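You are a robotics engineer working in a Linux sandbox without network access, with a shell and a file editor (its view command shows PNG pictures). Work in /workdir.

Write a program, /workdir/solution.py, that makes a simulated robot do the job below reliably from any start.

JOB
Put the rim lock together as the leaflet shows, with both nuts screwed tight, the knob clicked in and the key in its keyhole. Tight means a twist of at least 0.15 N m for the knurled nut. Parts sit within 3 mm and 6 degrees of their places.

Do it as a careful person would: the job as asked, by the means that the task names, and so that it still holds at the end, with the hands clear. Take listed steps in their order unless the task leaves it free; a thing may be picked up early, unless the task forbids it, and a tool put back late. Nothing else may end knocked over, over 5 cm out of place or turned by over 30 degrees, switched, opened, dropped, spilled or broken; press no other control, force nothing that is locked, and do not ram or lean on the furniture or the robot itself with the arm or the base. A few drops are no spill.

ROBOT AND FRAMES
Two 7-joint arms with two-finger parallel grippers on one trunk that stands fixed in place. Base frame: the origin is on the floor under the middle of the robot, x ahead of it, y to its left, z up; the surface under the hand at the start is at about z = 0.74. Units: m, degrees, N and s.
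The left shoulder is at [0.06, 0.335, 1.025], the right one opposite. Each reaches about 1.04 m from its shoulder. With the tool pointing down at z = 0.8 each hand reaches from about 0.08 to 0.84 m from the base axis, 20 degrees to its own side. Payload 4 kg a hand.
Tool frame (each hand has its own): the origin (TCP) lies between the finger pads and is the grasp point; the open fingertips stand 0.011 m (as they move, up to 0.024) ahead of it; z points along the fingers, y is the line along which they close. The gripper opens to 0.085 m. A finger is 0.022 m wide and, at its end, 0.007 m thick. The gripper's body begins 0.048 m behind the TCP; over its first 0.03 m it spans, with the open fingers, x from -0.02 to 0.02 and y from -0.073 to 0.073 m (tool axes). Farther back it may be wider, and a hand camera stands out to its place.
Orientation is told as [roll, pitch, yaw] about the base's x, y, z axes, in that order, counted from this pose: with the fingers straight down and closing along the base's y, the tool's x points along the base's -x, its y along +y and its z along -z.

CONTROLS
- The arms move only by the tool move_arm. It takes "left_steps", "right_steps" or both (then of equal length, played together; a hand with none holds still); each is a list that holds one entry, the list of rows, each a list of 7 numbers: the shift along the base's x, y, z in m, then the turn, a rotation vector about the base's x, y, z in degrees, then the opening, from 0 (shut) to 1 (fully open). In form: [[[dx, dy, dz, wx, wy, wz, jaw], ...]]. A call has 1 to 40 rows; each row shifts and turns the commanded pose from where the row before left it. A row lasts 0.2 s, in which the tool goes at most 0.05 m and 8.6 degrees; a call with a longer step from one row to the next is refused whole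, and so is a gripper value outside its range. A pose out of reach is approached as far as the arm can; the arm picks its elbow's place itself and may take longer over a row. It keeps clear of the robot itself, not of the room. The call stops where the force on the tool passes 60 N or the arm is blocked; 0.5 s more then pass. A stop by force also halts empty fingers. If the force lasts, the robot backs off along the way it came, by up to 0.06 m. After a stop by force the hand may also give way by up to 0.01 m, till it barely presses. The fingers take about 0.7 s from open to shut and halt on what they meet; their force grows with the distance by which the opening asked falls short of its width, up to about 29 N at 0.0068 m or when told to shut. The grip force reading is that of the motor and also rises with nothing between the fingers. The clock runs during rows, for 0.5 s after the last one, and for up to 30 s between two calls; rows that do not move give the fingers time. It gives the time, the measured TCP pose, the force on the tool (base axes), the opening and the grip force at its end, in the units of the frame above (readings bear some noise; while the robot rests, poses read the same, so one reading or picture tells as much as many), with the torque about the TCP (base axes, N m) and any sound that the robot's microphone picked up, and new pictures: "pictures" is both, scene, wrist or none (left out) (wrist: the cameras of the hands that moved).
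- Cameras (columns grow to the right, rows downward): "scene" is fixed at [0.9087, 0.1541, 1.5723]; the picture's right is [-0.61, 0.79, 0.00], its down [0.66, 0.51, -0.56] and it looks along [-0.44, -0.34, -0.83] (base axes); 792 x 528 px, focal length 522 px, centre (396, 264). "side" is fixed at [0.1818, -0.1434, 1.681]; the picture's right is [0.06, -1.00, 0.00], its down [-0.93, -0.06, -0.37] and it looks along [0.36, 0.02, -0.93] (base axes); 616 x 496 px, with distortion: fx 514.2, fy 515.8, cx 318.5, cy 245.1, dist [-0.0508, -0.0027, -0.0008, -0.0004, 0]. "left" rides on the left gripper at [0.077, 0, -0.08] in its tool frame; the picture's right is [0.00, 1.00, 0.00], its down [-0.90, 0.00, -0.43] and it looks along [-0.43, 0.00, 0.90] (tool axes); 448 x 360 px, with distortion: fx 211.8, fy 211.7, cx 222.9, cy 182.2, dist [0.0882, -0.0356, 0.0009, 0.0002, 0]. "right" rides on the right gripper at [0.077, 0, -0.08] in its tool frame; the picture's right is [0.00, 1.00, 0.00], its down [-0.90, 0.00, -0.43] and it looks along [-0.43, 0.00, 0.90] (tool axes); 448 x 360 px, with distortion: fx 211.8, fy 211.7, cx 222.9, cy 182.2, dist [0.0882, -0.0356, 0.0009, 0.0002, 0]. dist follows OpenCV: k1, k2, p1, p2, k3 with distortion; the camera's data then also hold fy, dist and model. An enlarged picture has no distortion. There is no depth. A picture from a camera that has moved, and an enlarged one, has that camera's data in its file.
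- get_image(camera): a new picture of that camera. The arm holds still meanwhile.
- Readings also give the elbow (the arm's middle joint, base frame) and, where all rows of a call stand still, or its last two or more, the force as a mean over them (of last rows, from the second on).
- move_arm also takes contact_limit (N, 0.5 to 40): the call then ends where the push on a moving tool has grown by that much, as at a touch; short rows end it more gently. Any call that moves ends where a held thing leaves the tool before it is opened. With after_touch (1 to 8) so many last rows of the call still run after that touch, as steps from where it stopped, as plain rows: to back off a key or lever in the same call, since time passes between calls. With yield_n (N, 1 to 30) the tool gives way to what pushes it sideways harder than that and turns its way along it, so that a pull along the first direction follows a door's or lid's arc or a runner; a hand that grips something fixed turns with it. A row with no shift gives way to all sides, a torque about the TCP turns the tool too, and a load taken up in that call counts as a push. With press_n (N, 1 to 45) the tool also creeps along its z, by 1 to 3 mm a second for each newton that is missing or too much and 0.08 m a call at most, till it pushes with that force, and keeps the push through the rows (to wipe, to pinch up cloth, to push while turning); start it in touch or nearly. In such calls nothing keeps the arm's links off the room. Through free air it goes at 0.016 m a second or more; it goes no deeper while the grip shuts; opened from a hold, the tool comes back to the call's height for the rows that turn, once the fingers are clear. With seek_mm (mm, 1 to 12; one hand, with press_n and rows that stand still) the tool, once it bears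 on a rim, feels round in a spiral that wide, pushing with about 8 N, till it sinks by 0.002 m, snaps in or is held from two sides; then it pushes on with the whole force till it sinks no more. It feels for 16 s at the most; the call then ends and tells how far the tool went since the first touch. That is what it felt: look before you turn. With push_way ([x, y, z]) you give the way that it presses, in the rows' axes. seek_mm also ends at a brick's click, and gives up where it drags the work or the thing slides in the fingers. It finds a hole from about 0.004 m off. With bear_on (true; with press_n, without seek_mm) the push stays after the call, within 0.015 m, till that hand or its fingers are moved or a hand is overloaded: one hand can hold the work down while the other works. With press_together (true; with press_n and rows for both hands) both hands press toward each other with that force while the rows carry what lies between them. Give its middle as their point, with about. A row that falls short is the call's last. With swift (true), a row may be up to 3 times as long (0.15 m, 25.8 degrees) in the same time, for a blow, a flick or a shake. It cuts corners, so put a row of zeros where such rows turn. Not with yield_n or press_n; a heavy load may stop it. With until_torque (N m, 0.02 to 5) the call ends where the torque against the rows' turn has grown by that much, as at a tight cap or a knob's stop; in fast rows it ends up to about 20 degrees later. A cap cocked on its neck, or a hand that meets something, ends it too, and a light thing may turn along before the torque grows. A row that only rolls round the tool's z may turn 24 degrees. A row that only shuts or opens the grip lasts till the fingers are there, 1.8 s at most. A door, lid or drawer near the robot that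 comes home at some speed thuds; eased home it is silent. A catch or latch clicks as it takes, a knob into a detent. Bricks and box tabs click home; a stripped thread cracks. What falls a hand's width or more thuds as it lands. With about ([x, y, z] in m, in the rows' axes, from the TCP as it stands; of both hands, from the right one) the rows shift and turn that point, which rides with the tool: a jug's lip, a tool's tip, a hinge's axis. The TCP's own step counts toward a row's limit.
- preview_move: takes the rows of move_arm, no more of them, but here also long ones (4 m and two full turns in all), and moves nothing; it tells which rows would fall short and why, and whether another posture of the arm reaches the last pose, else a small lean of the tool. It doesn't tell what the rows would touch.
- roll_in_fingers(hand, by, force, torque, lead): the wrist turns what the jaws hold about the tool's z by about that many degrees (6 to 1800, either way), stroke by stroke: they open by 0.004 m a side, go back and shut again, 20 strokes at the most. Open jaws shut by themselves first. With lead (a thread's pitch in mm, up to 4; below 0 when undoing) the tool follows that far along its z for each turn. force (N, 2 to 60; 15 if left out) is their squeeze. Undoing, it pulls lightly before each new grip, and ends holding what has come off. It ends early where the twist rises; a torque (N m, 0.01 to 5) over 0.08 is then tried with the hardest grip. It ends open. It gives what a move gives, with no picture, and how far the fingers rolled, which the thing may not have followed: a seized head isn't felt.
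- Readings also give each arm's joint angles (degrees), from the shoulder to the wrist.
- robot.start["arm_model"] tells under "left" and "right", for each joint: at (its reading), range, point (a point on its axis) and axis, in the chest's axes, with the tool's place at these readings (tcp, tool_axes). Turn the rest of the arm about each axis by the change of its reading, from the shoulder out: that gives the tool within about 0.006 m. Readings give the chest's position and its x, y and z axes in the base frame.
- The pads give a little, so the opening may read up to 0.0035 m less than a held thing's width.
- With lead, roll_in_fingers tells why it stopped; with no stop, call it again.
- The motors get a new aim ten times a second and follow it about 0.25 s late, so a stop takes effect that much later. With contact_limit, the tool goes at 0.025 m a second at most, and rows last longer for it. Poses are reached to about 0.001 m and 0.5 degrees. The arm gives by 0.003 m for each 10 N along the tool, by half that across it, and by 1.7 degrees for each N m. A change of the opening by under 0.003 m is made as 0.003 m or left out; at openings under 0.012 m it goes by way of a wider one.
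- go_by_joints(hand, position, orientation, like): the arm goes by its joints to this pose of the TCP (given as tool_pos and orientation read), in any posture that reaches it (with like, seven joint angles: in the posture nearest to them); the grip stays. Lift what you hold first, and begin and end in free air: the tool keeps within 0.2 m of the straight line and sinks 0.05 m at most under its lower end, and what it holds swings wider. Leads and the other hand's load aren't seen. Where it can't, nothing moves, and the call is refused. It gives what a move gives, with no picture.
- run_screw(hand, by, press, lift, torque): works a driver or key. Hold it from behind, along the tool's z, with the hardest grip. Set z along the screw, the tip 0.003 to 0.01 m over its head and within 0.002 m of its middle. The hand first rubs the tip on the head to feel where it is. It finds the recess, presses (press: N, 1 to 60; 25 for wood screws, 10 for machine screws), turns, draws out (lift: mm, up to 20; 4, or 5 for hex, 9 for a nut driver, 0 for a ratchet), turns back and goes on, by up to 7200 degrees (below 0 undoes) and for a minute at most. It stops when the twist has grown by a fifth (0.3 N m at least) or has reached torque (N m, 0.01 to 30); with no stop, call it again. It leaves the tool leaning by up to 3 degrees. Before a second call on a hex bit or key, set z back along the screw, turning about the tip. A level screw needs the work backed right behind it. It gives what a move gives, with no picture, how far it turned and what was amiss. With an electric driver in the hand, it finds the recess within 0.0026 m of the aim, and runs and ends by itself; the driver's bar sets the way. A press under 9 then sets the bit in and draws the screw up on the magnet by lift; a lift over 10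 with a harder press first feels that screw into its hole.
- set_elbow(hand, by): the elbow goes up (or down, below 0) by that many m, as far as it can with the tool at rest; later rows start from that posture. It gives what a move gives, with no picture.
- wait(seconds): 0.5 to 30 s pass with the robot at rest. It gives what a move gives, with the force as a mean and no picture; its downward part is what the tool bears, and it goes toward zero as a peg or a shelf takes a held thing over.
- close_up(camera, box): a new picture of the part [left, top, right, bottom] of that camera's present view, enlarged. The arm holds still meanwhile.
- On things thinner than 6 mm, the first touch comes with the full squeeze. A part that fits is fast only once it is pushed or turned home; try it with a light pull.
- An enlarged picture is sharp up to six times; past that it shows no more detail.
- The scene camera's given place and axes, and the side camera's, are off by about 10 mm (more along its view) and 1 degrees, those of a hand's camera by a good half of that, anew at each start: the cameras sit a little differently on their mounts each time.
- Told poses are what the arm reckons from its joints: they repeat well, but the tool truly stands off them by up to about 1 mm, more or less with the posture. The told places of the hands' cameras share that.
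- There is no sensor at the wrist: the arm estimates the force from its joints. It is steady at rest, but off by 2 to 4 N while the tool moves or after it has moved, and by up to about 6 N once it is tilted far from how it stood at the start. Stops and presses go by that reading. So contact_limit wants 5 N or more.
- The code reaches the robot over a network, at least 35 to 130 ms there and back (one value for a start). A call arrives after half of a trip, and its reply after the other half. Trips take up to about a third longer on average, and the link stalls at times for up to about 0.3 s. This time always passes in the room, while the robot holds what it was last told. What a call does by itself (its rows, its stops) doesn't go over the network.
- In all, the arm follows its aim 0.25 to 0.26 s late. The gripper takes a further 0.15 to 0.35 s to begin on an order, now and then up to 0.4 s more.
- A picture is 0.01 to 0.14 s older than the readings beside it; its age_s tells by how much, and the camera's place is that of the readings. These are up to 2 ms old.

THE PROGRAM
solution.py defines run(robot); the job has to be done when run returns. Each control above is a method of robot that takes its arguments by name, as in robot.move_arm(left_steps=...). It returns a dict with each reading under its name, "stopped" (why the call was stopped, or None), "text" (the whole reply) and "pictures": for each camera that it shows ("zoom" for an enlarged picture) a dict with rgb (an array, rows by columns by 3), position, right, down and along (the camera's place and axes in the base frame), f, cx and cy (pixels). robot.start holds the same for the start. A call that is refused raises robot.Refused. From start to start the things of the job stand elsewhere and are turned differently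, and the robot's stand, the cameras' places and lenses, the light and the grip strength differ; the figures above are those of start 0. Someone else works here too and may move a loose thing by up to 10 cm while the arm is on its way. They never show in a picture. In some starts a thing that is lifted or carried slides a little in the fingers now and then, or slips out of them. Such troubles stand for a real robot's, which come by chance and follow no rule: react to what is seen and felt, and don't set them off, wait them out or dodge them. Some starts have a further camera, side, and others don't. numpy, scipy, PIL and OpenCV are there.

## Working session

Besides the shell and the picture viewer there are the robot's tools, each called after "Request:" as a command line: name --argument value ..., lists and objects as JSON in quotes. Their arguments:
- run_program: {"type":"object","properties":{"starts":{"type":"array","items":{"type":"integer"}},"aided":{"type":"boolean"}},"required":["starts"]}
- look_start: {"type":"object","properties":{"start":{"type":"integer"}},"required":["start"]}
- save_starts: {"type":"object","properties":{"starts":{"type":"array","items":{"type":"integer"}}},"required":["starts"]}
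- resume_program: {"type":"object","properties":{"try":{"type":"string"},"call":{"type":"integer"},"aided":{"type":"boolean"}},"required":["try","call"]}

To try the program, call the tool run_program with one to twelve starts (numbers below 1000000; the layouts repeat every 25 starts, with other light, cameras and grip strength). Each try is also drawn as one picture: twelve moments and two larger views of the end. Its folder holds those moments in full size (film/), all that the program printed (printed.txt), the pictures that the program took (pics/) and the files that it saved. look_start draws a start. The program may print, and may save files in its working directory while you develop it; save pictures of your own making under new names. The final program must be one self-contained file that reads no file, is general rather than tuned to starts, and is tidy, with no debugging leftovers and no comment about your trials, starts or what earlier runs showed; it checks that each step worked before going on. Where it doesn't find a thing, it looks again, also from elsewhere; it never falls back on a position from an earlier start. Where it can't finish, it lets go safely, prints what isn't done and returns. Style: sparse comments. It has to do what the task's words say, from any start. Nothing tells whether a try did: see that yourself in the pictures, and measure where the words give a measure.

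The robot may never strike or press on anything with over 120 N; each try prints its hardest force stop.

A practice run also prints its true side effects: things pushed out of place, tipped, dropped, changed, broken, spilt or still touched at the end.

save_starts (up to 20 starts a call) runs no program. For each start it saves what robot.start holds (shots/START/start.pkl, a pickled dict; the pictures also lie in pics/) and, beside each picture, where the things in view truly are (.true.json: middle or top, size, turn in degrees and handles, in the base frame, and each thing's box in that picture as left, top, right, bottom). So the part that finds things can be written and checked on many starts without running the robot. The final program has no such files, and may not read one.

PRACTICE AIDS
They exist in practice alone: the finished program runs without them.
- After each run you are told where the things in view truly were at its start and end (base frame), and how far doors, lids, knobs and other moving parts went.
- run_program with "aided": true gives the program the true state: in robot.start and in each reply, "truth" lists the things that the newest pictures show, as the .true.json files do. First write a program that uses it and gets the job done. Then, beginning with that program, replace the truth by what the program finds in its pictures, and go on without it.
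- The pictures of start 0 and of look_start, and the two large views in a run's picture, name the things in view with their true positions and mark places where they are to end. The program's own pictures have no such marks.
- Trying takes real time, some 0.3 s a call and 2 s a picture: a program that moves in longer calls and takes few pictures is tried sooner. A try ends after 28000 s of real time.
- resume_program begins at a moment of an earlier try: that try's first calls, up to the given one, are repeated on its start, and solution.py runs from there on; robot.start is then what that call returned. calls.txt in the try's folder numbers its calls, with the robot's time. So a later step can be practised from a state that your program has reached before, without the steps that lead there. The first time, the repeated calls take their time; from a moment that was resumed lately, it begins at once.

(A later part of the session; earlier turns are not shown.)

```bash
cd /workdir; cat src/k_job.py
```

```text
# Moving parts.

# How far a held part may be off: if held firmly, if it has slid a little, and if it has slid far.
SLIDES = (0.6, 0.3, 0.4, 0.6, 1.5, 0.8), (0.7, 0.5, 2.5, 3, 6, 4), (1.5, 1, 6, 8, 16, 8)


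class Hands(Bench):
    def goals(self, part):
        return np.array([self.case @ pose(UP * part.drop) @ part.goal @ twin for twin in part.twins])

    def plan_home(self, part, T):
        return plan_move(self.arms, self.terrain, part, T, self.goals(part), True)

    def free_spots(self, part):
        """Places on the bare bench with room all round, the handiest first."""
        grid = np.array([self.spot(u, v) for u in range(-220, 241, 20) for v in range(-210, 121, 20)])
        radii = np.arange(0.01, part.shape.radius + 0.045, 0.01)
        rings = np.array([ring(circle(0, 0, r, 32), 0) for r in radii])
        clear = (self.terrain.height(grid[:, None, None] + rings) < BENCH + MM).all(2).cumprod(1).sum(1)
        edge = np.maximum(-apply(inv(self.case), grid)[:, 1] - 0.1, 0)
        cost = (len(radii) - clear + 12 * np.abs(grid[:, 0] - 0.48) + 3 * np.linalg.norm(grid - part.centre, axis=1)
                + 20 * edge)
        spots = []
        for k in np.argsort(cost):
            if 0.01 * clear[k] >= part.shape.radius - 0.015 and all(np.linalg.norm(grid[k] - s) > 0.09 for s in spots):
                spots.append(grid[k] * [1, 1, 0] + UP * BENCH)
        return spots[:3]

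    def stops(self, part, spot, rest):
        return np.array([pose(spot, turn(UP, a)) @ part.lying(rest) for a in range(0, 360, 30)])

    def plan_aside(self, part):
        """The moves that take the part to a place from which it goes easily to its goal; the key goes straight there."""
        for spot in self.free_spots(part):
            if part is self.key:
                plans = plan_hand_over(self.arms, self.terrain, part, self.goals(part), spot)
            else:
                stops = self.stops(part, spot, part.rests[0])
                stops = stops[[cost_of(self.plan_home(part, T)) < 7 for T in stops]]
                plans = (plan_move(self.arms, self.terrain, part, part.T, stops, False),)
                if len(stops) and cost_of(*plans) > 8:
                    plans = min(plans, plan_hand_over(self.arms, self.terrain, part, stops, spot),
                                key=lambda p: cost_of(*p))
            if plans[0]:
                return plans
        return (None,)

    def plan_clear(self, part):
        """A move to a free place by any hold, however the part comes to lie."""
        lows = [rest for rest in part.rests if np.ptp(part.shape.corners @ rest) < 0.07]
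        rests = sorted(lows, key=lambda rest: -rest @ part.T[2, :3])[:2]
        plans = (plan_move(self.arms, self.terrain, part, part.T, self.stops(part, spot + UP * 7 * MM, rest), False, True)
                 for spot in self.free_spots(part)[:2] for rest in rests)
        return next(filter(None, plans), None)

    def drag(self, part):
        """Draws the part a little way from what hems it in."""
        self.map(part)
        plan = plan_drag(self.arms, self.terrain, part)
        if plan is None:
            raise Trouble(f'there is no way to grip the {part.name}')
        arm, T, stroke = plan
        LOG('DRAG',part.name,arm.side,round(180-lean(T)),stroke@self.case[:3,:3]*1e3,apply(inv(self.case),part.centre)*1e3)  # dev
        self.map()
        self.travel(arm, pose(UP * HOVER) @ T)
        arm.open(0)
        arm.shift(UP * (0.012 - HOVER))
        if arm.feel(-UP * 0.016, 2):
            arm.press(5, by=stroke)
            part.T = pose(stroke * 0.7) @ part.T
        arm.shift(UP * HOVER, 8)
        part.balks, part.tried = 0, []

    def grasp(self, part, plan):
        self.map()
        self.travel(plan.arm, part.T @ plan.approach @ pose(-UP * HOVER))
        self.shut_on(part, plan, self.near(part, part.T), (1.3, 1.3, 0.3, 0.5, 0.5, 1.5))

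    def shut_on(self, part, plan, others, spread):
        """Has a last look at the part, and shuts the fingers on it."""
        arm = plan.arm
        arm.open(plan.opening)
        view = arm.photo(around(part.points, 6 * MM), 3)
        T, score = fit(part.shape, part.T, [view], spread, others)
        off = np.linalg.norm(apply(T, part.shape.centre) - part.centre)
        LOG(' hover',round(score,2),(apply(T,part.shape.centre)-part.centre)*1e3,round(angle(inv(part.T)@T),1))  # dev
        part.T = T
        DUMP('hover '+part.name,view,self)  # dev
        part.tried.append(plan.grip)
        if score < 0.36 or off > 2.7 * spread[0] * MM:
            raise Trouble(f'the {part.name} is not where it was')
        part.balks += 1
        tool = T @ plan.approach
        along = tool[:3, 2]
        arm.move(pose(-along * 0.03) @ tool)
        if arm.feel(along * 0.0303):
            short = along @ (tool - arm.T)[:3, 3]
            LOG('   short',short*1e3)  # dev
            if short > 2 * MM:
                arm.shift(-along * (HOVER - short))
                raise Trouble(f'the fingers met something on the way to the {part.name}')
            arm.shift(-along * 0.8 * MM)
        arm.open(0)
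        arm.held = inv(arm.T) @ tool @ inv(plan.grip)
        arm.held[1, 3] = inv(plan.grip)[1, 3]
        part.T = arm.T @ arm.held
        LOG(' closed',round(arm.width,1),plan.width,untwist(inv(tool)@arm.T)*np.repeat([1e3,57.3],3))  # dev
        self.map(part)
        if not 0.5 * plan.width - 1.8 < arm.width < max(plan.width + 3, plan.opening - 7):
            self.let_go(arm, plan.opening)
            raise Trouble(f'the {part.name} was not gripped')

    def lift(self, part, plan):
        for height, step in (0.012, 4), (0.02, 5):
            stopped = plan.arm.shift(UP * height, step, contact_limit=14)
            self.check_hold(part, plan)
            if stopped:
                plan.arm.feel(UP * (part.T @ plan.grip - plan.arm.T)[2, 3])
                self.let_go(plan.arm, plan.opening)
                raise Trouble(f'the {part.name} does not come free')
        part.balks = 0

    def let_go(self, arm, opening):
        arm.held = None
        arm.open(opening)
        arm.shift(-arm.aim[:3, 2] * 0.015, 5)
        arm.move(arm.raised(arm.aim, HOVER - 0.015))

    def release(self, part, plan):
        """Opens no wider than there is room for."""
        part.T = plan.arm.T @ plan.arm.held
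        roomy = (w for w in plan.width + np.array([9, 5]) if self.terrain.crowding(plan.arm.T, w) < 2)
        self.let_go(plan.arm, next(roomy, plan.width + 3))

    def check_hold(self, part, plan):
        if plan.arm.width < 0.5 * plan.width - 1.8:
            T, plan.arm.held = plan.arm.T @ plan.arm.held, None
            part.T = pose(-UP * max(self.terrain.fall(apply(T, part.shape.points[:800])), 0)) @ T
            raise Trouble(f'the {part.name} slipped out of the fingers')

    def fit_case(self, view, case, *extra):
        """Where the case is by this one view; the arm's reckoning is not quite the same in any two postures."""
        model = self.closed_shape if self.cover.placed else self.case_shape
        others = [(p.shape, case @ inv(self.case) @ p.T) for p in self.parts if p.placed and p is not self.cover]
        seen, score = fit(model, case, [view], (1, 1, 0.5, 0.12, 0.12, 0.3), [*others, *extra], most=500)
        LOG(' case',round(score,2),untwist(inv(case)@seen)*np.repeat([1e3,57.3],3))  # dev
        return seen if score > 0.35 else case

    def side_view(self, part, arm, case, view):
        """The other hand's view of the held part, brought into line with the case's pose; None if there is no room."""
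        other, T = self.arms[arm is self.arms[0]], arm.T @ arm.held
        hand = [(hand_shape(round(arm.width)), arm.T)]
        options = self.outlooks(other, part.shape, T, hand + self.near(part, T), 0.25, (50, 64), [view])
        for _, _, P in sorted(options, key=lambda o: o[0]):
            if (P[1, 2] * other.sign > 0.2 and self.terrain.airy(P, np.concatenate(hand_points(40)), 20 * MM)
                    and daylight(arm.T, arm.width, P, other.width) > 35):
                self.swing(other, P)
                side = other.photo(around([*apply(T, part.shape.corners), *apply(case, self.case_shape.corners)], 0), 3.5)
                self.park(other)
                side.hiding += hand
                side.T = case @ inv(self.fit_case(side, case, (part.shape, T))) @ side.T
                return side
        return None

    def measure(self, part, plan, case=None, doubt=False):
        """Finds how the part sits in the hand and, if one is given, corrects the case's pose by the same picture."""
        arm, model = plan.arm, part.shape
        wanted = around(apply(arm.T @ arm.held, model.points[:800]), 8 * MM)
        if case is not None:
            wanted = np.r_[wanted, np.clip(around(apply(plan.target, model.centre), 0.045),
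                                           *around(apply(case, self.case_shape.corners), 0)[[0, -1]])]
        view = arm.photo(wanted, 2.6)
        self.check_hold(part, plan)
        down = unit(-arm.T[2, :3] * [1, 0, 1])
        pads = pose(UP * (tip(arm.width) - 4) * MM, np.c_[np.cross(Y, down), Y, down])
        fits = [fit(model, arm.held, [view], spread, pads=pads, rounds=4, most=400) for spread in SLIDES]
        firm = fits[0][1]
        found, score = likeliest((T, score - 0.04 * k) for k, (T, score) in enumerate(fits))
        doubt |= score < 0.42 or any(apart(model, T, arm.held) > 2.5 * MM and s > firm - 0.02 for T, s in fits)
        for T,s in fits:LOG('   slid',round(s,2),(apply(T,model.centre)-apply(arm.held,model.centre))*1e3,untwist(T@inv(arm.held))[3:]*57.3,round(apart(model,T,arm.held)*1e3,1))  # dev
        if case is not None:
            case = self.fit_case(view, case, (model, arm.T @ found))
            DUMP('held '+part.name,view,local=case,held=(self.parts.index(part),found),prior=arm.held)  # dev
            side = doubt and self.side_view(part, arm, case, view)
            if side:
                T, score = likeliest(fit(model, arm.T @ T, [view, side], (2, 2, 2, 5, 5, 5), self.near(part, arm.T @ T),
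                                         rounds=4, most=400, play=0.3) for T, _ in fits)
                found = inv(arm.T) @ T
                DUMP('side '+part.name,side,local=case,held=(self.parts.index(part),inv(side.tool)@T),holder=(arm.T,arm.width),sideT=side.T)  # dev
        else:DUMP('held '+part.name,view,held=(self.parts.index(part),found),prior=arm.held)  # dev
        LOG(' held',round(score,2),'doubt'*doubt,(apply(found,model.centre)-apply(arm.held,model.centre))*1e3,untwist(found@inv(arm.held))[3:]*57.3)  # dev
        if score > 0.33:
            arm.held = found
        elif case is not None:
            raise Trouble(f'the {part.name} is not seen in the hand')
        return case

    def carry(self, part, plan, target):
        """Brings the part to just above target, clear of everything; returns that height."""
        load = apply(plan.arm.held, part.shape.points[:600])
        points = np.concatenate([*hand_points(round(plan.width)), load])
        tool = target @ inv(plan.arm.held)
        height = next((h for h in np.arange(0.015, 0.2, 0.002)
                       if self.terrain.airy(pose(UP * h) @ tool, points, 7 * MM)), 0.2)
        for _ in range(3):
            stopped = self.travel(plan.arm, pose(UP * height) @ tool, load)
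            self.check_hold(part, plan)
            if not stopped:
                return height
        raise Trouble(f'the {part.name} could not be carried')

    def hand_over(self, part, first, second):
        giver, taker = first.arm, second.arm
        self.carry(part, first, first.target)
        self.measure(part, first)
        part.T = giver.T @ giver.held
        self.swing(taker, part.T @ second.grip @ pose(-UP * APART))
        taker.move(part.T @ second.grip @ pose(-UP * HOVER))
        try:
            self.shut_on(part, second, [(hand_shape(round(giver.width)), giver.T)], (2, 2, 2, 3, 3, 3))
        except Trouble:
            taker.shift(taker.aim[:3, 2] * (HOVER - APART))
            raise
        giver.held, part.balks = None, 0
        giver.open(first.width + 8)
        giver.shift(-giver.aim[:3, 2] * 0.02, 4)
        giver.shift(giver.aim[:3, 2] * (0.02 - APART))

    def set_down(self, part, plan, target):
        arm = plan.arm
        height = self.carry(part, plan, target)
        self.measure(part, plan)
        tool = target @ inv(arm.held)
        if np.isinf(arm.strain(tool)):
            tool = pose(-UP * height) @ arm.aim
        for x, y in (0, 0), (0.9, 0), (-0.9, 0), (0, 0.9), (0, -0.9):
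            arm.move(pose(UP * height) @ tool @ at(x, y), 5)
            arm.feel(-UP * (height + 9 * MM), 2)
            self.check_hold(part, plan)
            if arm.T[2, 3] < tool[2, 3] + 8 * MM:
                break
        self.release(part, plan)

    def insert(self, part, plan):
        """Lowers the part into its place and keeps hold of it."""
        arm, lead_in = plan.arm, pose(X * part.lead_in)
        seat = lead_in @ inv(self.case) @ plan.target
        height = self.carry(part, plan, self.case @ seat)
        case = self.measure(part, plan, self.case, part is self.key)

        def tool(above, tweak=np.eye(4)):
            T = pose(UP * above) @ case @ tweak @ seat @ inv(arm.held)
            if np.isinf(arm.strain(T)) or angle(plan.grip @ arm.held) > (4 if part in self.nuts else 14):
                raise Trouble(f'the {part.name} has turned in the fingers')
            return T

        if height > part.entry + 4 * MM:
            arm.move(tool(height), 5)
            if arm.feel(UP * (part.entry - height)):
                arm.shift(UP * 4 * MM)
        middle = pose(part.goal[:3, 3])
        tweaks = (0, 0, 0), (0, 0, 0), (0.6, 0.7, 8), (-0.6, -0.7, -8), (0.6, -0.7, 16), (-0.6, 0.7, -16)
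        for attempt, (x, y, yaw) in enumerate(tweaks):
            tweak = middle @ at(x, y, 0, yaw * (part is self.knob)) @ inv(middle)
            if 'OFFSET' in globals():tweak=at(*OFFSET.get(part.name,()))@tweak  # dev
            arm.move(tool(part.entry), 3)
            case = self.measure(part, plan, case, attempt == 1)
            aim = tool(0, tweak)
            arm.move(pose(UP * part.entry) @ aim, 3)
            if part not in self.nuts:
                arm.trim(pose(UP * part.entry) @ aim, arm.held[:3, 3])
            short = self.lower(part, plan, aim)
            if short < part.proud:
                if part.lead_in:
                    arm.shift(UP * 1.2 * MM - case[:3, 0] * part.lead_in, 1)
                return
            arm.shift(UP * (part.entry - short), 3)
        raise Trouble(f'the {part.name} does not go in')

    def lower(self, part, plan, tool):
        """Goes down till the part bears on something, and feels for a peg's hole; returns how far it falls short."""
        arm, past = plan.arm, (not part.drop) * 2 * MM
        for may_seek in part.peg, False:
            touched = arm.feel(UP * (tool[2, 3] - past - arm.aim[2, 3]), 2)
            self.check_hold(part, plan)
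            short = arm.T[2, 3] - tool[2, 3]
            LOG(' down',bool(touched),'short %.2f'%(short*1e3),'miss',(apply(arm.T,arm.held[:3,3])-apply(tool,arm.held[:3,3]))[:2]*1e3,'F',arm.force)  # dev
            if not (may_seek and touched and short > (1.2 * MM if part is self.follower else part.proud - 0.6 * MM)):
                break
            arm.press(8, seek_mm=2.5)
        return short


# The job.

class Job(Hands):
    def misfit(self, part):
        """How far the part is from its goal: across and in height (mm), and in turn (degrees)."""
        T = inv(self.case) @ part.T
        shift = (apply(T, part.shape.centre) - apply(part.goal, part.shape.centre)) / MM
        if part is self.spring:
            shift[0] /= 2
        skew = angle(inv(part.goal) @ T)
        if part.rolls:
            cosine = T[:3, 2] @ part.goal[:3, 2]
            skew = np.degrees(np.arccos(min(1, abs(cosine) if part is self.spring else cosine)))
        LOG(' misfit',part.name,shift,round(skew,1))  # dev
        return np.hypot(*shift[:2]), shift[2], skew

    def seated(self, part, views):
        """Whether these views show the part in its place."""
        guess = min((self.case @ part.goal @ twin for twin in part.twins), key=lambda T: angle(inv(T) @ part.T))
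        part.placed, others = False, self.near(part, guess)
        for view in views:
            view.T = self.case @ inv(self.fit_case(view, self.case, (part.shape, guess))) @ view.T
        guesses = [guess, part.T] + [guess @ A for A in part.alikes if part is not self.knob]
        part.T, score = likeliest(fit(part.shape, T, views, (1.2, 1.2, 0.6 * len(views), 1.5, 1.5, 2), others, play=0.15)
                                  for T in guesses)
        for v in views:DUMP('seated '+part.name,v,self)  # dev
        across, height, skew = self.misfit(part)
        LOG(' seated',round(score,2))  # dev
        good = score > 0.36 and across < 2 and abs(height) < 1.8 and skew < 5
        if good:
            part.T = guess
        return good

    def review(self, part):
        self.map()
        return self.seated(part, self.close_looks(part, 0.03))

    def confirm(self, part, arm):
        """Looks from where the hand is and, if that leaves a doubt, from two other sides."""
        return self.seated(part, [arm.photo(around(part.points, 0.025), 2.6)]) or self.review(part)

    def tighten(self, part, plan):
        """Screws the nut down; true if its twist rose with the nut on the cover."""
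        arm = plan.arm
        for _ in range(5):
            stopped = arm.roll(1800, TIGHT)
            height = (arm.T @ arm.held - self.case @ part.goal)[2, 3]
            LOG('   height',height*1e3)  # dev
            if stopped or height < -4 * MM:
                break
        self.release(part, plan)
        return 'torque asked' in stopped

    def click(self, part):
        """Presses the knob home with shut fingers; true once it has been heard to snap in."""
        self.map()
        top = apply(part.T, UP * part.shape.hi[2])
        poses = np.array([pose(top, turn(UP, yaw) @ turn(Y, tilt) @ DOWNWARD) @ pose(-UP * (tip(0) + 25) * MM)
                          for yaw in range(0, 360, 30) for tilt in (0, -8, 8)])
        costs = [arm.strain(poses) + 8 * awkwardness(poses) + arm.parked for arm in self.arms]
        arm = self.go_to_see([(cost, arm, T) for arm, row in zip(self.arms, costs) for cost, T in zip(row, poses)
                              if np.isfinite(cost)], gap=0)
        arm.open(0)
        if arm.feel(arm.aim[:3, 2] * 0.032, 2):
            for force in 28, 38:
                arm.press(force)
                if self.snapped():
                    break
        arm.move(arm.raised(arm.aim, HOVER), 5)
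        return arm

    def snapped(self):
        return any(sound in arm.heard for arm in self.arms for sound in ('snap', 'click'))

    def in_the_way(self, other, part):
        """Whether a loose part lies in the case, or under any of this one's place."""
        u, v, _ = apply(inv(self.case), other.centre) / MM
        room = np.concatenate([apply(self.case @ pose(X * x) @ part.goal, part.shape.points) for x in (0, part.lead_in)])
        return (abs(u) < 73 and abs(v) < 50) or Terrain([(other.shape, other.T)], 0).gap(room, 5) < 2 * MM

    def transfer(self, part, plans, final=False):
        """Takes the part to the last plan's target; if that fails with the part in hand, it is put down safely."""
        for q in plans:LOG('PLAN' if final else 'PASS' if plans[1:] else 'ASIDE',part.name,q.arm.side,round(q.cost,1),'open',q.width,round(q.opening,1),'tilts',round(180-lean(part.T@q.approach)),round(180-lean(q.target@q.grip)),'skew',round(angle(inv(q.grip)@q.approach)),'tip',apply(q.grip,UP*tip(q.width)*MM)*1e3,'to',apply(inv(self.case)@q.target,part.shape.centre)*1e3,q.target[2,:3])  # dev
        plan = plans[0]
        self.grasp(part, plan)
        refuge = part.T
        try:
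            self.lift(part, plan)
            if len(plans) > 1:
                self.hand_over(part, *plans)
                plan = plans[1]
                refuge = part.holder if part is self.key else plan.target
            if final:
                self.insert(part, plan)
            else:
                self.set_down(part, plan, plan.target)
        except Trouble:
            if plan.arm.held is not None:
                self.set_down(part, plan, refuge)
            raise

    def clear_away(self, part):
        self.map(part)
        plan = part.balks < 2 and self.plan_clear(part)
        if plan:
            self.transfer(part, [plan])
        else:
            self.drag(part)

    def plan_or_prepare(self, part):
        """The plans that take the part to its goal; or None, after a move that should make that possible."""
        for other in self.loose(part):
            if self.in_the_way(other, part):
                self.locate(other)
                return self.clear_away(other)
        self.map(part)
        if part.balks < 2:
            plan = self.plan_home(part, part.T)
            aside = self.plan_aside(part) if cost_of(plan) > 7 else (None,)
            if cost_of(*aside) + 2 < cost_of(plan):
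                return aside if part is self.key else self.transfer(part, aside)
            if plan:
                return (plan,)
        if not self.plan_clear(part):
            for other in sorted(self.loose(part), key=lambda p: np.linalg.norm(p.centre - part.centre))[:2]:
                self.map(part, other)
                if self.plan_clear(part):
                    self.locate(other)
                    return self.clear_away(other)
        return self.clear_away(part)

    def install(self, part):
        """One try at one step of the leaflet; true if the step is done."""
        self.locate(part)
        across, height, skew = self.misfit(part)
        started = across < 3 and skew < 7 and height < (9 if part in self.nuts else 4.5)
        if started and part not in self.nuts and part is not self.knob and self.review(part):
            return True
        if part is self.knob and started:
            arm = self.click(part)
            return self.confirm(part, arm) and (self.snapped() or part.attempts > 3)
        plans = self.plan_or_prepare(part)
        if plans is None:
            return False
        plan = plans[-1]
        if part is self.knob:
            for arm in self.arms:
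                arm.heard = ''
        if started and part in self.nuts:
            self.grasp(part, plan)
        else:
            self.transfer(part, plans, final=True)
        if part in self.nuts:
            tight = self.tighten(part, plan)
            return self.confirm(part, plan.arm) and tight
        self.release(part, plan)
        if part is self.knob:
            arm = self.click(part)
            return self.confirm(part, arm) and self.snapped()
        return self.confirm(part, plan.arm)

    def assemble(self):
        while part := next((p for p in self.parts if not p.placed), None):
            SAVE(self,part.name)  # dev
            part.attempts += 1
            if part.attempts > 14:
                raise Trouble(f'the {part.name} could not be put in its place')
            try:
                part.placed = self.install(part)
                if part.placed:
                    for earlier in self.looked_over_after(part):
                        earlier.placed = self.review(earlier)
            except Trouble as trouble:
                print(f'Trying again: {trouble}.')

    def looked_over_after(self, part):
        """The parts that lie loose in the case and may have been shifted by then."""
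        return {'latch bolt': [self.spring], 'blued lever': self.parts[:3]}.get(part.name, [])

    def stand_clear(self):
        for arm in self.arms:
            if arm.held is not None:
                arm.feel(-UP * 0.15, 2)
                self.let_go(arm, arm.width + 10)
        self.map() if self.fixtures else None
        for arm in self.arms:
            self.park(arm)


def run(robot):
    robot=_Count(robot,globals().get('CALL',0))  # dev
    job = Job(robot)
    try:
        if 'RESUME' in globals():job=RESTORE(robot,RESUME);job.get_bearings=lambda:0  # dev
        job.get_bearings()
        job.assemble()
    except (Trouble, robot.Refused) as trouble:
        print(f'Giving up: {trouble}.')
    job.stand_clear()
    undone = [part.name for part in job.parts if not part.placed]
    print('Not in place: ' + ', '.join(undone) + '.' if undone else 'The lock is assembled.')
```

```bash
cd /workdir; cat src/a_geom.py src/d_fit.py src/f_arm.py
```

```text
"""Assembles the rim lock: finds each part by fitting its edges to hand-camera pictures, then places it."""
import collections
import functools
import itertools
import warnings

import cv2
import numpy as np
from scipy import ndimage
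from scipy.optimize import least_squares
from scipy.spatial.transform import Rotation

MM, BENCH = 1e-3, 0.74
X, Y, UP = np.eye(3)


class Trouble(Exception):
    """A step has gone wrong."""


# Rigid motions, as 4 x 4 matrices.

def pose(p=(0, 0, 0), R=np.eye(3)):
    T = np.eye(4)
    T[:3, :3], T[:3, 3] = R, p
    return T


def turn(axis, degrees):
    return Rotation.from_rotvec(unit(np.array(axis, float)) * degrees, degrees=True).as_matrix()


def at(x=0, y=0, z=0, yaw=0):
    return pose(np.array([x, y, z]) * MM, turn(UP, yaw))


def inv(T):
    return pose(-T[:3, :3].T @ T[:3, 3], T[:3, :3].T)


def apply(T, pts):
    return np.asarray(pts) @ T[:3, :3].T + T[:3, 3]


def unit(v):
    return v / (np.linalg.norm(v, axis=-1, keepdims=True) + 1e-12)


def twist(x):
    return pose(x[:3], Rotation.from_rotvec(x[3:]).as_matrix())


def untwist(T):
    return np.r_[T[:3, 3], Rotation.from_matrix(T[:3, :3]).as_rotvec()]


def angle(R):
    return np.degrees(Rotation.from_matrix(R[:3, :3]).magnitude())


def heading(T):
    return np.degrees(np.arctan2(T[1, 0], T[0, 0]))


def lean(T):
    return np.degrees(np.arccos(np.clip(T[2, 2], -1, 1)))


def wrap(a, period=360):
    return (a + period / 2) % period - period / 2


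def swing(a, b):
    """The smallest rotation that takes direction a to direction b."""
    axis = np.cross(a, b)
    return turn(axis + 1e-9 * Y, np.degrees(np.arctan2(np.linalg.norm(axis), np.dot(a, b))))


def around(points, margin):
    """The corners of the upright box that holds these points with a margin at the sides."""
    points = np.atleast_2d(points)
    grow = np.array([margin, margin, 0])
    return np.array(list(itertools.product(*zip(points.min(0) - grow, points.max(0) + grow))))


# Pictures, and fitting models to the edges in them.

def sample(image, u, v):
    return cv2.remap(image, u.astype(np.float32), v.astype(np.float32), cv2.INTER_LINEAR)


def tensor(image):
    gx, gy = (cv2.Scharr(image, cv2.CV_32F, *d, scale=1 / 32) for d in ((1, 0), (0, 1)))
    return np.dstack([(gx * gx).sum(2), (gx * gy).sum(2), (gy * gy).sum(2)])


def across(J, nx, ny):
    """Strength of the edge with this normal, less that of a crossing one."""
    normal = J[..., 0] * nx * nx + 2 * J[..., 1] * nx * ny + J[..., 2] * ny * ny
    other = J[..., 0] + J[..., 2] - normal
    return np.maximum(np.sqrt(np.maximum(normal, 0)) - np.sqrt(np.maximum(other, 0)), 0)


def join(tiles):
    """One picture from overlapping ones that were taken from the same place."""
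    if len(tiles) == 1:
        return tiles[0]
    f = np.mean([t['f'] for t in tiles])
    size = np.array(tiles[0]['rgb'].shape[1::-1])
    corners = np.array([(np.array([[0, 0], size - 1]) - [t['cx'], t['cy']]) * f / t['f'] for t in tiles])
    lo, hi = corners[:, 0].min(0), corners[:, 1].max(0)
    u, v = np.meshgrid(*[np.minimum(np.arange(n), np.arange(n)[::-1]) + 0.1 for n in size])
    feather = (np.minimum(u, 20) * np.minimum(v, 20))[..., None]
    total = 0
    for t in tiles:
        k = f / t['f']
        warp = np.array([[k, 0, -k * t['cx'] - lo[0]], [0, k, -k * t['cy'] - lo[1]]])
        total += cv2.warpAffine(np.dstack([t['rgb'] * feather, feather]).astype(np.float32), warp,
                                tuple((hi - lo).astype(int)))
    covered = total[..., 3] > 0.005
    nearest = ndimage.distance_transform_edt(~covered, return_distances=False, return_indices=True)
    total = total[tuple(nearest)]
    return dict(rgb=np.rint(total[..., :3] / total[..., 3:]).astype(np.uint8), f=f, cx=-lo[0], cy=-lo[1])


class View:
    """An undistorted picture from a hand's camera; the fingers hide part of it."""

    def __init__(self, picture, tool, camera, width):
        self.T, self.tool, self.hiding = tool @ camera, tool, [(hand_shape(round(width)), tool)]
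        self.f, self.c = picture['f'], np.array([picture['cx'], picture['cy']])
        self.width = width  # dev
        self.rgb = np.asarray(picture['rgb'])
        self.size = np.array(self.rgb.shape[1::-1])
        self.smooth = cv2.GaussianBlur(np.sqrt(self.rgb.astype(np.float32) + 10), (0, 0), 0.8)
        self.J = tensor(self.smooth)
        self.grain = max(0.03, np.percentile(np.sqrt(self.J[..., 0] + self.J[..., 2]), 35))

    @property
    def eye(self):
        return self.T[:3, 3]

    def project(self, points):
        c = apply(inv(self.T), points)
        return self.f * c[..., :2] / np.maximum(c[..., 2:], 1e-3) + self.c, c[..., 2]

    def rays(self, uv):
        return np.c_[(uv - self.c) / self.f, np.ones(len(uv))] @ self.T[:3, :3].T

    def inside(self, uv, margin=2):
        return ((uv > margin) & (uv < self.size - 1 - margin)).all(-1)

    def trace(self, model, T, others, reach, most):
        """Edge strength along the normals of the model's visible edge points."""
        k = model.outline(apply(inv(T), self.eye))
        k = k[self.inside(self.project(apply(T, model.points[k]))[0])][:2 * most]
        points = apply(T, model.points[k])
        seen = in_sight([(model, T), *others, *self.hiding], self.eye, points)
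        k, points = k[seen][:most], points[seen][:most]
        if len(k) < 8:
            return None
        uv, depth = self.project(points)
        n = unit(self.project(points + 1e-4 * model.tangent[k] @ T[:3, :3].T)[0] - uv)[:, ::-1] * [1, -1]
        scale = self.f / np.median(depth)
        half = int(np.clip(reach * scale, 4, 70))
        s = np.arange(-half, half + 1)
        J = sample(self.J, uv[:, :1] + s * n[:, :1], uv[:, 1:] + s * n[:, 1:])
        strength = across(J, n[:, :1], n[:, 1:])
        # How far a point's picture moves along its normal when the point moves.
        push = np.c_[n * self.f, -(n * (uv - self.c)).sum(1)] / depth[:, None] @ self.T[:3, :3].T
        return Trace(k, points, push, strength, half, scale, self.grain, n)


class Trace:
    def __init__(self, index, points, push, strength, half, scale, grain, normals):
        self.index = index  # dev
        self.points, self.push, self.half, self.scale, self.normals = points, push, half, scale, normals
        a, b, c = strength[:, :-2], strength[:, 1:-1], strength[:, 2:]
        peak = (b >= a) & (b > c)
        self.offset = np.arange(1 - half, half) + np.where(peak, (a - c) / np.minimum(2 * (a - 2 * b + c), -1e-9), 0)
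        self.weight = peak * b ** 2 / (b ** 2 + (2 * grain) ** 2) * (0.75 + 0.25 * np.minimum(b / (12 * grain), 1))
        self.tolerance = max(0.8, 0.2 * MM * scale)

    def match(self, shift, width):
        w = self.weight * np.exp(-0.5 * ((self.offset - shift[:, None]) / width) ** 2)
        best = np.arange(len(w)), w.argmax(1)
        return self.offset[best], w[best]

    def support(self, shifts, width):
        """Mean edge evidence for many candidate shifts of the points."""
        r = int(2 * width + 1)
        bell = np.exp(-0.5 * (np.arange(-r, r + 1) / width) ** 2)
        padded = np.pad(self.weight, ((0, 0), (2 * r, 2 * r)))
        n = self.weight.shape[1] + 2 * r
        field = np.max([padded[:, i:i + n] * g for i, g in enumerate(bell)], 0)
        column = np.clip(np.rint(shifts + self.half - 1 + r), 0, n - 1).astype(int)
        return field[np.arange(len(field)), column].mean(1)

    def score(self, shift):
        """The share of points on edges, in the direction where that is least."""
        w = self.match(shift, 1.3 * self.tolerance)[1]
        facing = (self.normals @ circle(0, 0, 1, 16)[:8].T) ** 4
        return (w @ facing / (facing.sum(0) + 2)).min() / 2 + w.mean() / 2

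    def jacobian(self, pivot):
        return np.c_[self.push @ pivot[:3, :3], np.cross(self.points - pivot[:3, 3], self.push) @ pivot[:3, :3]]


def search(traces, jacobians, spread, play, rng):
    """Random search for the small motion that puts most edge points on edges."""
    best, cov = np.zeros(len(spread)), np.diag(spread ** 2)
    for _ in range(4):
        x = best + rng.standard_normal((500, len(spread))) @ np.linalg.cholesky(cov).T
        x[0] = best
        score = -0.004 * ((x / spread) ** 2).sum(1)
        for t, J in zip(traces, jacobians):
            width = max(t.tolerance, 0.8 * play * t.scale, 0.3 * np.sqrt(((J @ cov) * J).sum(1).mean()))
            score += t.support(x @ J.T, width) / len(traces)
        top = x[np.argsort(-score)[:20]]
        best, cov = top[0], 0.7 * np.cov(top.T) + 0.06 * cov
    return best


def solve(traces, jacobians, x, prior, bias, widths):
    for width in widths:
        H, g = np.diag(1 / prior ** 2), -bias / prior ** 2
        for t, J in zip(traces, jacobians):
            offset, w = t.match(J @ x, width * t.tolerance)
            w = w * min(1, 60 / len(w)) / t.tolerance ** 2
            H, g = H + J.T @ (J * w[:, None]), g + J.T @ (w * offset)
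        x = np.linalg.solve(H, g)
    return x


def fit(model, T, views, spread, others=(), pads=None, rounds=3, most=260, play=0.5):
    """Refines a pose; spread is how far off it may be (mm and degrees). Also returns the share of edges found.

    Each of several views may itself be out of place by play. The pose of a held part is in tool axes and its
    spread in those of the pads; how large it looks is not trusted.
    """
    spread = np.array(spread, float) * np.repeat([MM, np.pi / 180], 3)
    play = play * MM if len(views) > 1 else 1e-6
    prior = np.r_[spread, np.tile([play, play, 3 * play if pads is None else 3 * MM], len(views))]
    frames = [np.eye(4) if pads is None else view.tool for view in views]
    sights = [swing(UP, apply(frame @ T, model.centre) - view.eye) for frame, view in zip(frames, views)]
    total, score, rng = np.zeros(len(prior)), 0, np.random.default_rng(0)
    for i in range(rounds):
        reach = 2.5 * (spread[:3].max() + model.radius * spread[3:].max() / 2) / (1 + 2 * i) + play
        pivot = pose(apply(T, model.centre)) if pads is None else pads
        traces, jacobians = [], []
        for view, frame, sight, own in zip(views, frames, sights, np.arange(6, len(prior)).reshape(-1, 3)):
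            frame = pose(sight @ total[own]) @ frame
            t = view.trace(model, frame @ T, others, reach, most)
            if t:
                J = np.zeros((len(t.points), len(prior)))
                J[:, :6], J[:, own] = t.jacobian(frame @ pivot), t.push @ sight
                traces.append(t)
                jacobians.append(J)
        if not traces:
            return T, 0
        x = np.zeros(len(prior))
        if i < rounds - 1:
            x[:6] = search(traces, [J[:, :6] for J in jacobians], spread / (1 + 3 * i), play * (i == 0), rng)
        x = solve(traces, jacobians, x, prior, total, (2.5, 1.8, 1.3, 1.3))
        total += x
        T = pivot @ twist(x[:6]) @ inv(pivot) @ T
        score = np.average([t.score(J @ x) for t, J in zip(traces, jacobians)], weights=[len(J) for J in jacobians])
    return T, score


def likeliest(fits, default=None):
    return max(fits, key=lambda f: f[1], default=default)


def apart(model, A, B):
    """The most that any corner of the model differs between two poses."""
    return np.linalg.norm(apply(A, model.corners) - apply(B, model.corners), axis=1).max()


def leaning(model, T):
    """The pose tipped to four sides."""
    middle, level = pose(apply(T, model.centre)), turn(UP, heading(T))
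    return [middle @ pose(R=turn(axis, a)) @ inv(middle) @ T for axis in level.T[:2] for a in (-18, 18)]


def hue(model, T, views):
    """Near one if the model's brass and blued faces have their colours in the pictures, less if not."""
    right = []
    for view in views:
        uv = view.project(apply(T, 0.9 * model.points[:150] + 0.1 * model.centre))[0]
        uv = uv[view.inside(uv)]
        if len(uv):
            colours = cast([(model, T)], view.eye, view.rays(uv))[1]
            r, _, b = sample(view.rgb, uv[:, :1], uv[:, 1:])[:, 0].T.astype(float)
            right += [*((r > 1.7 * b) | (r > 190))[colours == BRASS], *(b > 1.1 * r)[colours == BLUE]]
    return min(1, 0.4 + 1.5 * np.mean(right)) if right else 1


# The arms.

DOWNWARD = np.diag([-1., 1., -1.])
STROKE, REACH, TOUCH = 85.3, 0.729, 6


class Arm:
    def __init__(self, robot, side):
        self.robot, self.side, self.sign = robot, side, 1 if side == 'right' else -1
        start = robot.start
        model = start['arm_model'][side]
        chest = pose(start['chest position'], np.array(start['chest axes']).T)
        joints = apply(chest, [*model['point'], model['tcp']])
        self.shoulder = np.r_[joints[0, :2], joints[1, 2]]
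        self.upper, self.fore, self.hand = np.linalg.norm(np.diff(joints[1::2], axis=0), axis=1)
        self.heard, self.held = '', None
        self.read(start)
        self.aim, self.jaw = self.T, 1
        self.home = pose([0.33, -0.55 * self.sign, 1.08], turn(UP, 90 * self.sign) @ DOWNWARD)
        self.lens = start['pictures'][side]
        axes = Rotation.from_matrix(np.array([self.lens[k] for k in ('right', 'down', 'along')]).T)
        self.camera = inv(self.T) @ pose(self.lens['position'], axes.as_matrix())

    def read(self, reply):
        turned = Rotation.from_euler('xyz', reply[self.side + '_orientation'], degrees=True)
        self.T = pose(reply[self.side + '_tool_pos'], turned.as_matrix() @ DOWNWARD)
        self.width = reply[self.side + '_grip_width'] / MM
        self.force = np.array(reply[self.side + '_ft_force'])
        self.reply = reply  # dev
        self.heard += str(reply.get('heard') or '')
        return reply.get('stopped')

    @property
    def parked(self):
        return np.linalg.norm(self.T[:3, 3] - self.home[:3, 3]) < 0.02

    def wrist(self, T):
        return T[..., :3, 3] - self.hand * T[..., :3, 2] - self.shoulder

    def joints(self, T):
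        """The elbow-up joint angles for one or many tool poses."""
        w = self.wrist(T)
        r, d = np.hypot(w[..., 0], w[..., 1]), np.linalg.norm(w, axis=-1)
        bend = np.arccos(np.clip((d ** 2 - self.upper ** 2 - self.fore ** 2) / (2 * self.upper * self.fore), -1, 1))
        lift = np.arctan2(r, w[..., 2]) - np.arctan2(self.fore * np.sin(bend), self.upper + self.fore * np.cos(bend))
        azimuth = np.arctan2(w[..., 1], w[..., 0])
        M = Rotation.from_euler('ZY', np.stack([azimuth, lift + bend], -1)).inv().as_matrix() @ T[..., :3, :3]
        return np.degrees(np.stack([
            self.sign * azimuth, lift, 0 * lift, bend, -self.sign * np.arctan2(M[..., 1, 2], M[..., 0, 2]),
            np.arccos(np.clip(M[..., 2, 2], -1, 1)), -self.sign * np.arctan2(-M[..., 2, 1], M[..., 2, 0])], -1))

    def tool(self, q):
        def rotation(axes, *angles):
            return Rotation.from_euler(axes, np.stack(angles, -1), degrees=True).as_matrix()
        upper = rotation('ZY', self.sign * q[0], q[1])
        fore = rotation('ZY', self.sign * q[0], q[1] + q[3])
        R = fore @ rotation('ZYZ', -self.sign * q[4], q[5], 180 - self.sign * q[6])
        return pose(self.shoulder + self.upper * upper[:, 2] + self.fore * fore[:, 2] + self.hand * R[:, 2], R)

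    def strain(self, T):
        """Zero for an easy posture, infinite for one out of reach."""
        q, d = np.abs(self.joints(T)), np.linalg.norm(self.wrist(T), axis=-1)
        able = ((d < REACH) & (q[..., 0] < 110) & (q[..., 3] < 138) & (q[..., 4] < 120) & (q[..., 5] > 12)
                & (q[..., 5] < 112) & (q[..., 6] < 163))
        cost = (np.maximum(d - 0.67, 0) / 0.05) ** 2 + np.maximum(q[..., 6] - 135, 0) / 40 + (q[..., 4] / 90) ** 2
        return np.where(able, cost + np.maximum(28 - q[..., 5], 0) / 16, np.inf)

    def raised(self, T, by):
        """The pose lifted, and drawn in if the arm would fall short."""
        T = pose(UP * by) @ T
        w = self.wrist(T)
        spare = np.sqrt(max(REACH ** 2 - w[2] ** 2, 0)) - np.hypot(*w[:2]) - 1e-4
        return pose(min(spare, 0) * unit(w * [1, 1, 0])) @ T

    def between(self, a, b):
        """The poses along the joints' way from a to b."""
        qa, qb = self.joints(a), self.joints(b)
        return map(self.tool, np.linspace(qa, qb, int(np.abs((qb - qa) * [4, 4, 0, 3, 2, 2, 1]).max() / 6) + 2))

    def legs(self, a, b, splits=2):
        """Stops that keep the joints' way from a to b near the straight line."""
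        middle = self.tool((self.joints(a) + self.joints(b)) / 2)
        stop = pose((a + b)[:3, 3] / 2, middle[:3, :3])
        if not splits or np.linalg.norm(stop - middle) < 0.03 or np.isinf(self.strain(stop)):
            return [b]
        return self.legs(a, stop, splits - 1) + self.legs(stop, b, splits - 1)

    def rows(self, rows, **options):
        steps = {self.side + '_steps': [[[*map(float, row), float(self.jaw)] for row in rows]]}
        return self.read(self.robot.move_arm(**steps, pictures='none', **options))

    def move(self, T, step=20, **options):
        """Goes in a straight line, step mm a row; returns why it stopped early, if it did."""
        shift = T[:3, 3] - self.aim[:3, 3]
        spin = Rotation.from_matrix(T[:3, :3] @ self.aim[:3, :3].T).as_rotvec(degrees=True)
        n = int(np.ceil(max(np.linalg.norm(shift) / (step * MM), np.linalg.norm(spin) / 6, 1)))
        for first in range(0, n, 40):
            stopped = self.rows([np.r_[shift, spin] / n] * min(40, n - first), **options)
            if stopped:
                LOG('   stopped:',stopped[:100],'F',self.force)  # dev
                along = unit(shift) * (unit(shift) @ (self.T - T)[:3, 3])
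                self.aim = pose(along) @ T if "row's line" in stopped and np.linalg.norm(spin) < 0.1 else self.T
                return stopped
        self.aim = T
        return None

    def shift(self, by, step=20, **options):
        return self.move(pose(by) @ self.aim, step, **options)

    def feel(self, by, step=3):
        """Shifts until something is touched."""
        return self.shift(by, step, contact_limit=TOUCH)

    def trim(self, T, point):
        """The tool moves in steps of a millimetre; a slight lean takes up what that leaves at this point of it."""
        lever = self.T[:3, :3] @ point
        miss = (apply(T, point) - apply(self.T, point)) * [1, 1, 0]
        LOG('   trim',miss*1e3)  # dev
        if np.linalg.norm(miss) > 0.25 * MM:
            spin = np.cross(UP, miss) / min(lever[2], -0.02)
            spin *= min(1, np.radians(1.1) / np.linalg.norm(spin))
            self.move(pose(self.aim[:3, 3], Rotation.from_rotvec(spin).as_matrix() @ self.T[:3, :3]))

    def press(self, force, by=np.zeros(3), **options):
        """Bears down with this force, while shifting so far."""
        stopped = self.rows([np.r_[by / 10, 0, 0, 0]] * 10, press_n=force, push_way=[0, 0, -1], **options)
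        LOG('   press',stopped,self.force,(self.T-self.aim)[:3,3]*1e3,[l for l in self.reply['text'].split('\n') if not l.startswith(('left','right','chest'))])  # dev
        self.aim = self.T
        return stopped

    def roll(self, by, torque):
        """Screws on what the fingers hold, or off if by is below zero; returns why it stopped."""
        stopped = self.read(self.robot.roll_in_fingers(hand=self.side, by=by, force=20, torque=torque,
                                                       lead=THREAD if by > 0 else -THREAD))
        LOG('   roll',by,stopped,self.T[:3,3]*1e3,self.width,self.force,[l for l in self.reply['text'].split('\n') if not l.startswith(('left','right','chest'))])  # dev
        self.aim = self.T
        return stopped or ''

    def swing_to(self, T):
        with warnings.catch_warnings():
            warnings.filterwarnings('ignore', 'Gimbal lock')
            orientation = Rotation.from_matrix(T[:3, :3] @ DOWNWARD).as_euler('xyz', degrees=True)
        try:
            stopped = self.read(self.robot.go_by_joints(hand=self.side, position=T[:3, 3].tolist(),
                                                        orientation=orientation.tolist(), like=self.joints(T).tolist()))
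        except self.robot.Refused as why:
            LOG('   REFUSED',why)  # dev
            path = np.linspace(self.joints(self.aim), self.joints(T), 7)[1:-1]
            return next(filter(None, map(self.move, [*map(self.tool, path), T])), None)
        if stopped:LOG('   swing stopped:',stopped)  # dev
        self.aim = self.T if stopped else T
        return stopped

    def open(self, width):
        self.jaw = np.clip(width / STROKE, 0, 1)
        self.rows([np.zeros(6)])

    def vantages(self, target, distance, tilts, aside=0):
        """Reachable poses from which the camera sees target clear of the fingers, with their costs and sight lines."""
        grid = np.array(list(itertools.product(tilts, range(0, 360, 30), range(0, 360, 20), (5, 15), [aside])))
        grid = grid[(grid[:, 0] > 0) | (grid[:, 1] == 0)]
        sight = Rotation.from_euler('ZYZ', grid[:, [1, 0, 2]], degrees=True).as_matrix() @ DOWNWARD
        T = np.tile(np.eye(4), (len(sight), 1, 1))
        T[:, :3, :3] = sight @ Rotation.from_euler('yx', grid[:, 3:], degrees=True).as_matrix()
        T[:, :3, 3] = target - distance * sight[:, :, 2] - T[:, :3, :3] @ self.camera[:3, 3]
        cost = self.strain(T) + np.abs(self.joints(T) - self.joints(self.T)).max(1) / 150
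        ok = np.isfinite(cost)
        return T[ok], cost[ok], sight[ok, :, 2]

    def photo(self, points, zoom):
        """A view of these points, enlarged at least so much and joined from as many pictures as it takes."""
        lens = self.lens
        size = np.array(lens['rgb'].shape[1::-1])
        K = np.array([[lens['f'], 0, lens['cx']], [0, lens.get('fy', lens['f']), lens['cy']], [0, 0, 1]])
        seen = apply(inv(self.T @ self.camera), points)
        seen = np.clip(seen / np.maximum(seen[:, 2:], 0.01), -1.1, 1.1)
        uv = cv2.projectPoints(seen, np.zeros(3), np.zeros(3), K, np.array(lens.get('dist', np.zeros(5))))[0][:, 0]
        uv = np.clip(uv, 0, size)
        half = size / max(zoom, min(5, *0.99 * size / (np.ptp(uv, axis=0) + 1))) / 2
        spans = []
        for lo, hi, h, full in zip(uv.min(0), uv.max(0), half, size):
            n = max(1, int(np.ceil((hi - lo - 0.2 * h) / (1.8 * h))))
            spans.append(np.clip(np.linspace(lo + h, hi - h, n) if n > 1 else [(lo + hi) / 2], h, full - h))
        self.read(self.robot.wait(seconds=0.5))
        tiles = [self.robot.close_up(camera=self.side, box=np.r_[c - half, c + half].tolist())['pictures']['zoom']
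                 for c in itertools.product(*spans)]
        return View(join(tiles), self.T, self.camera, self.width)
```

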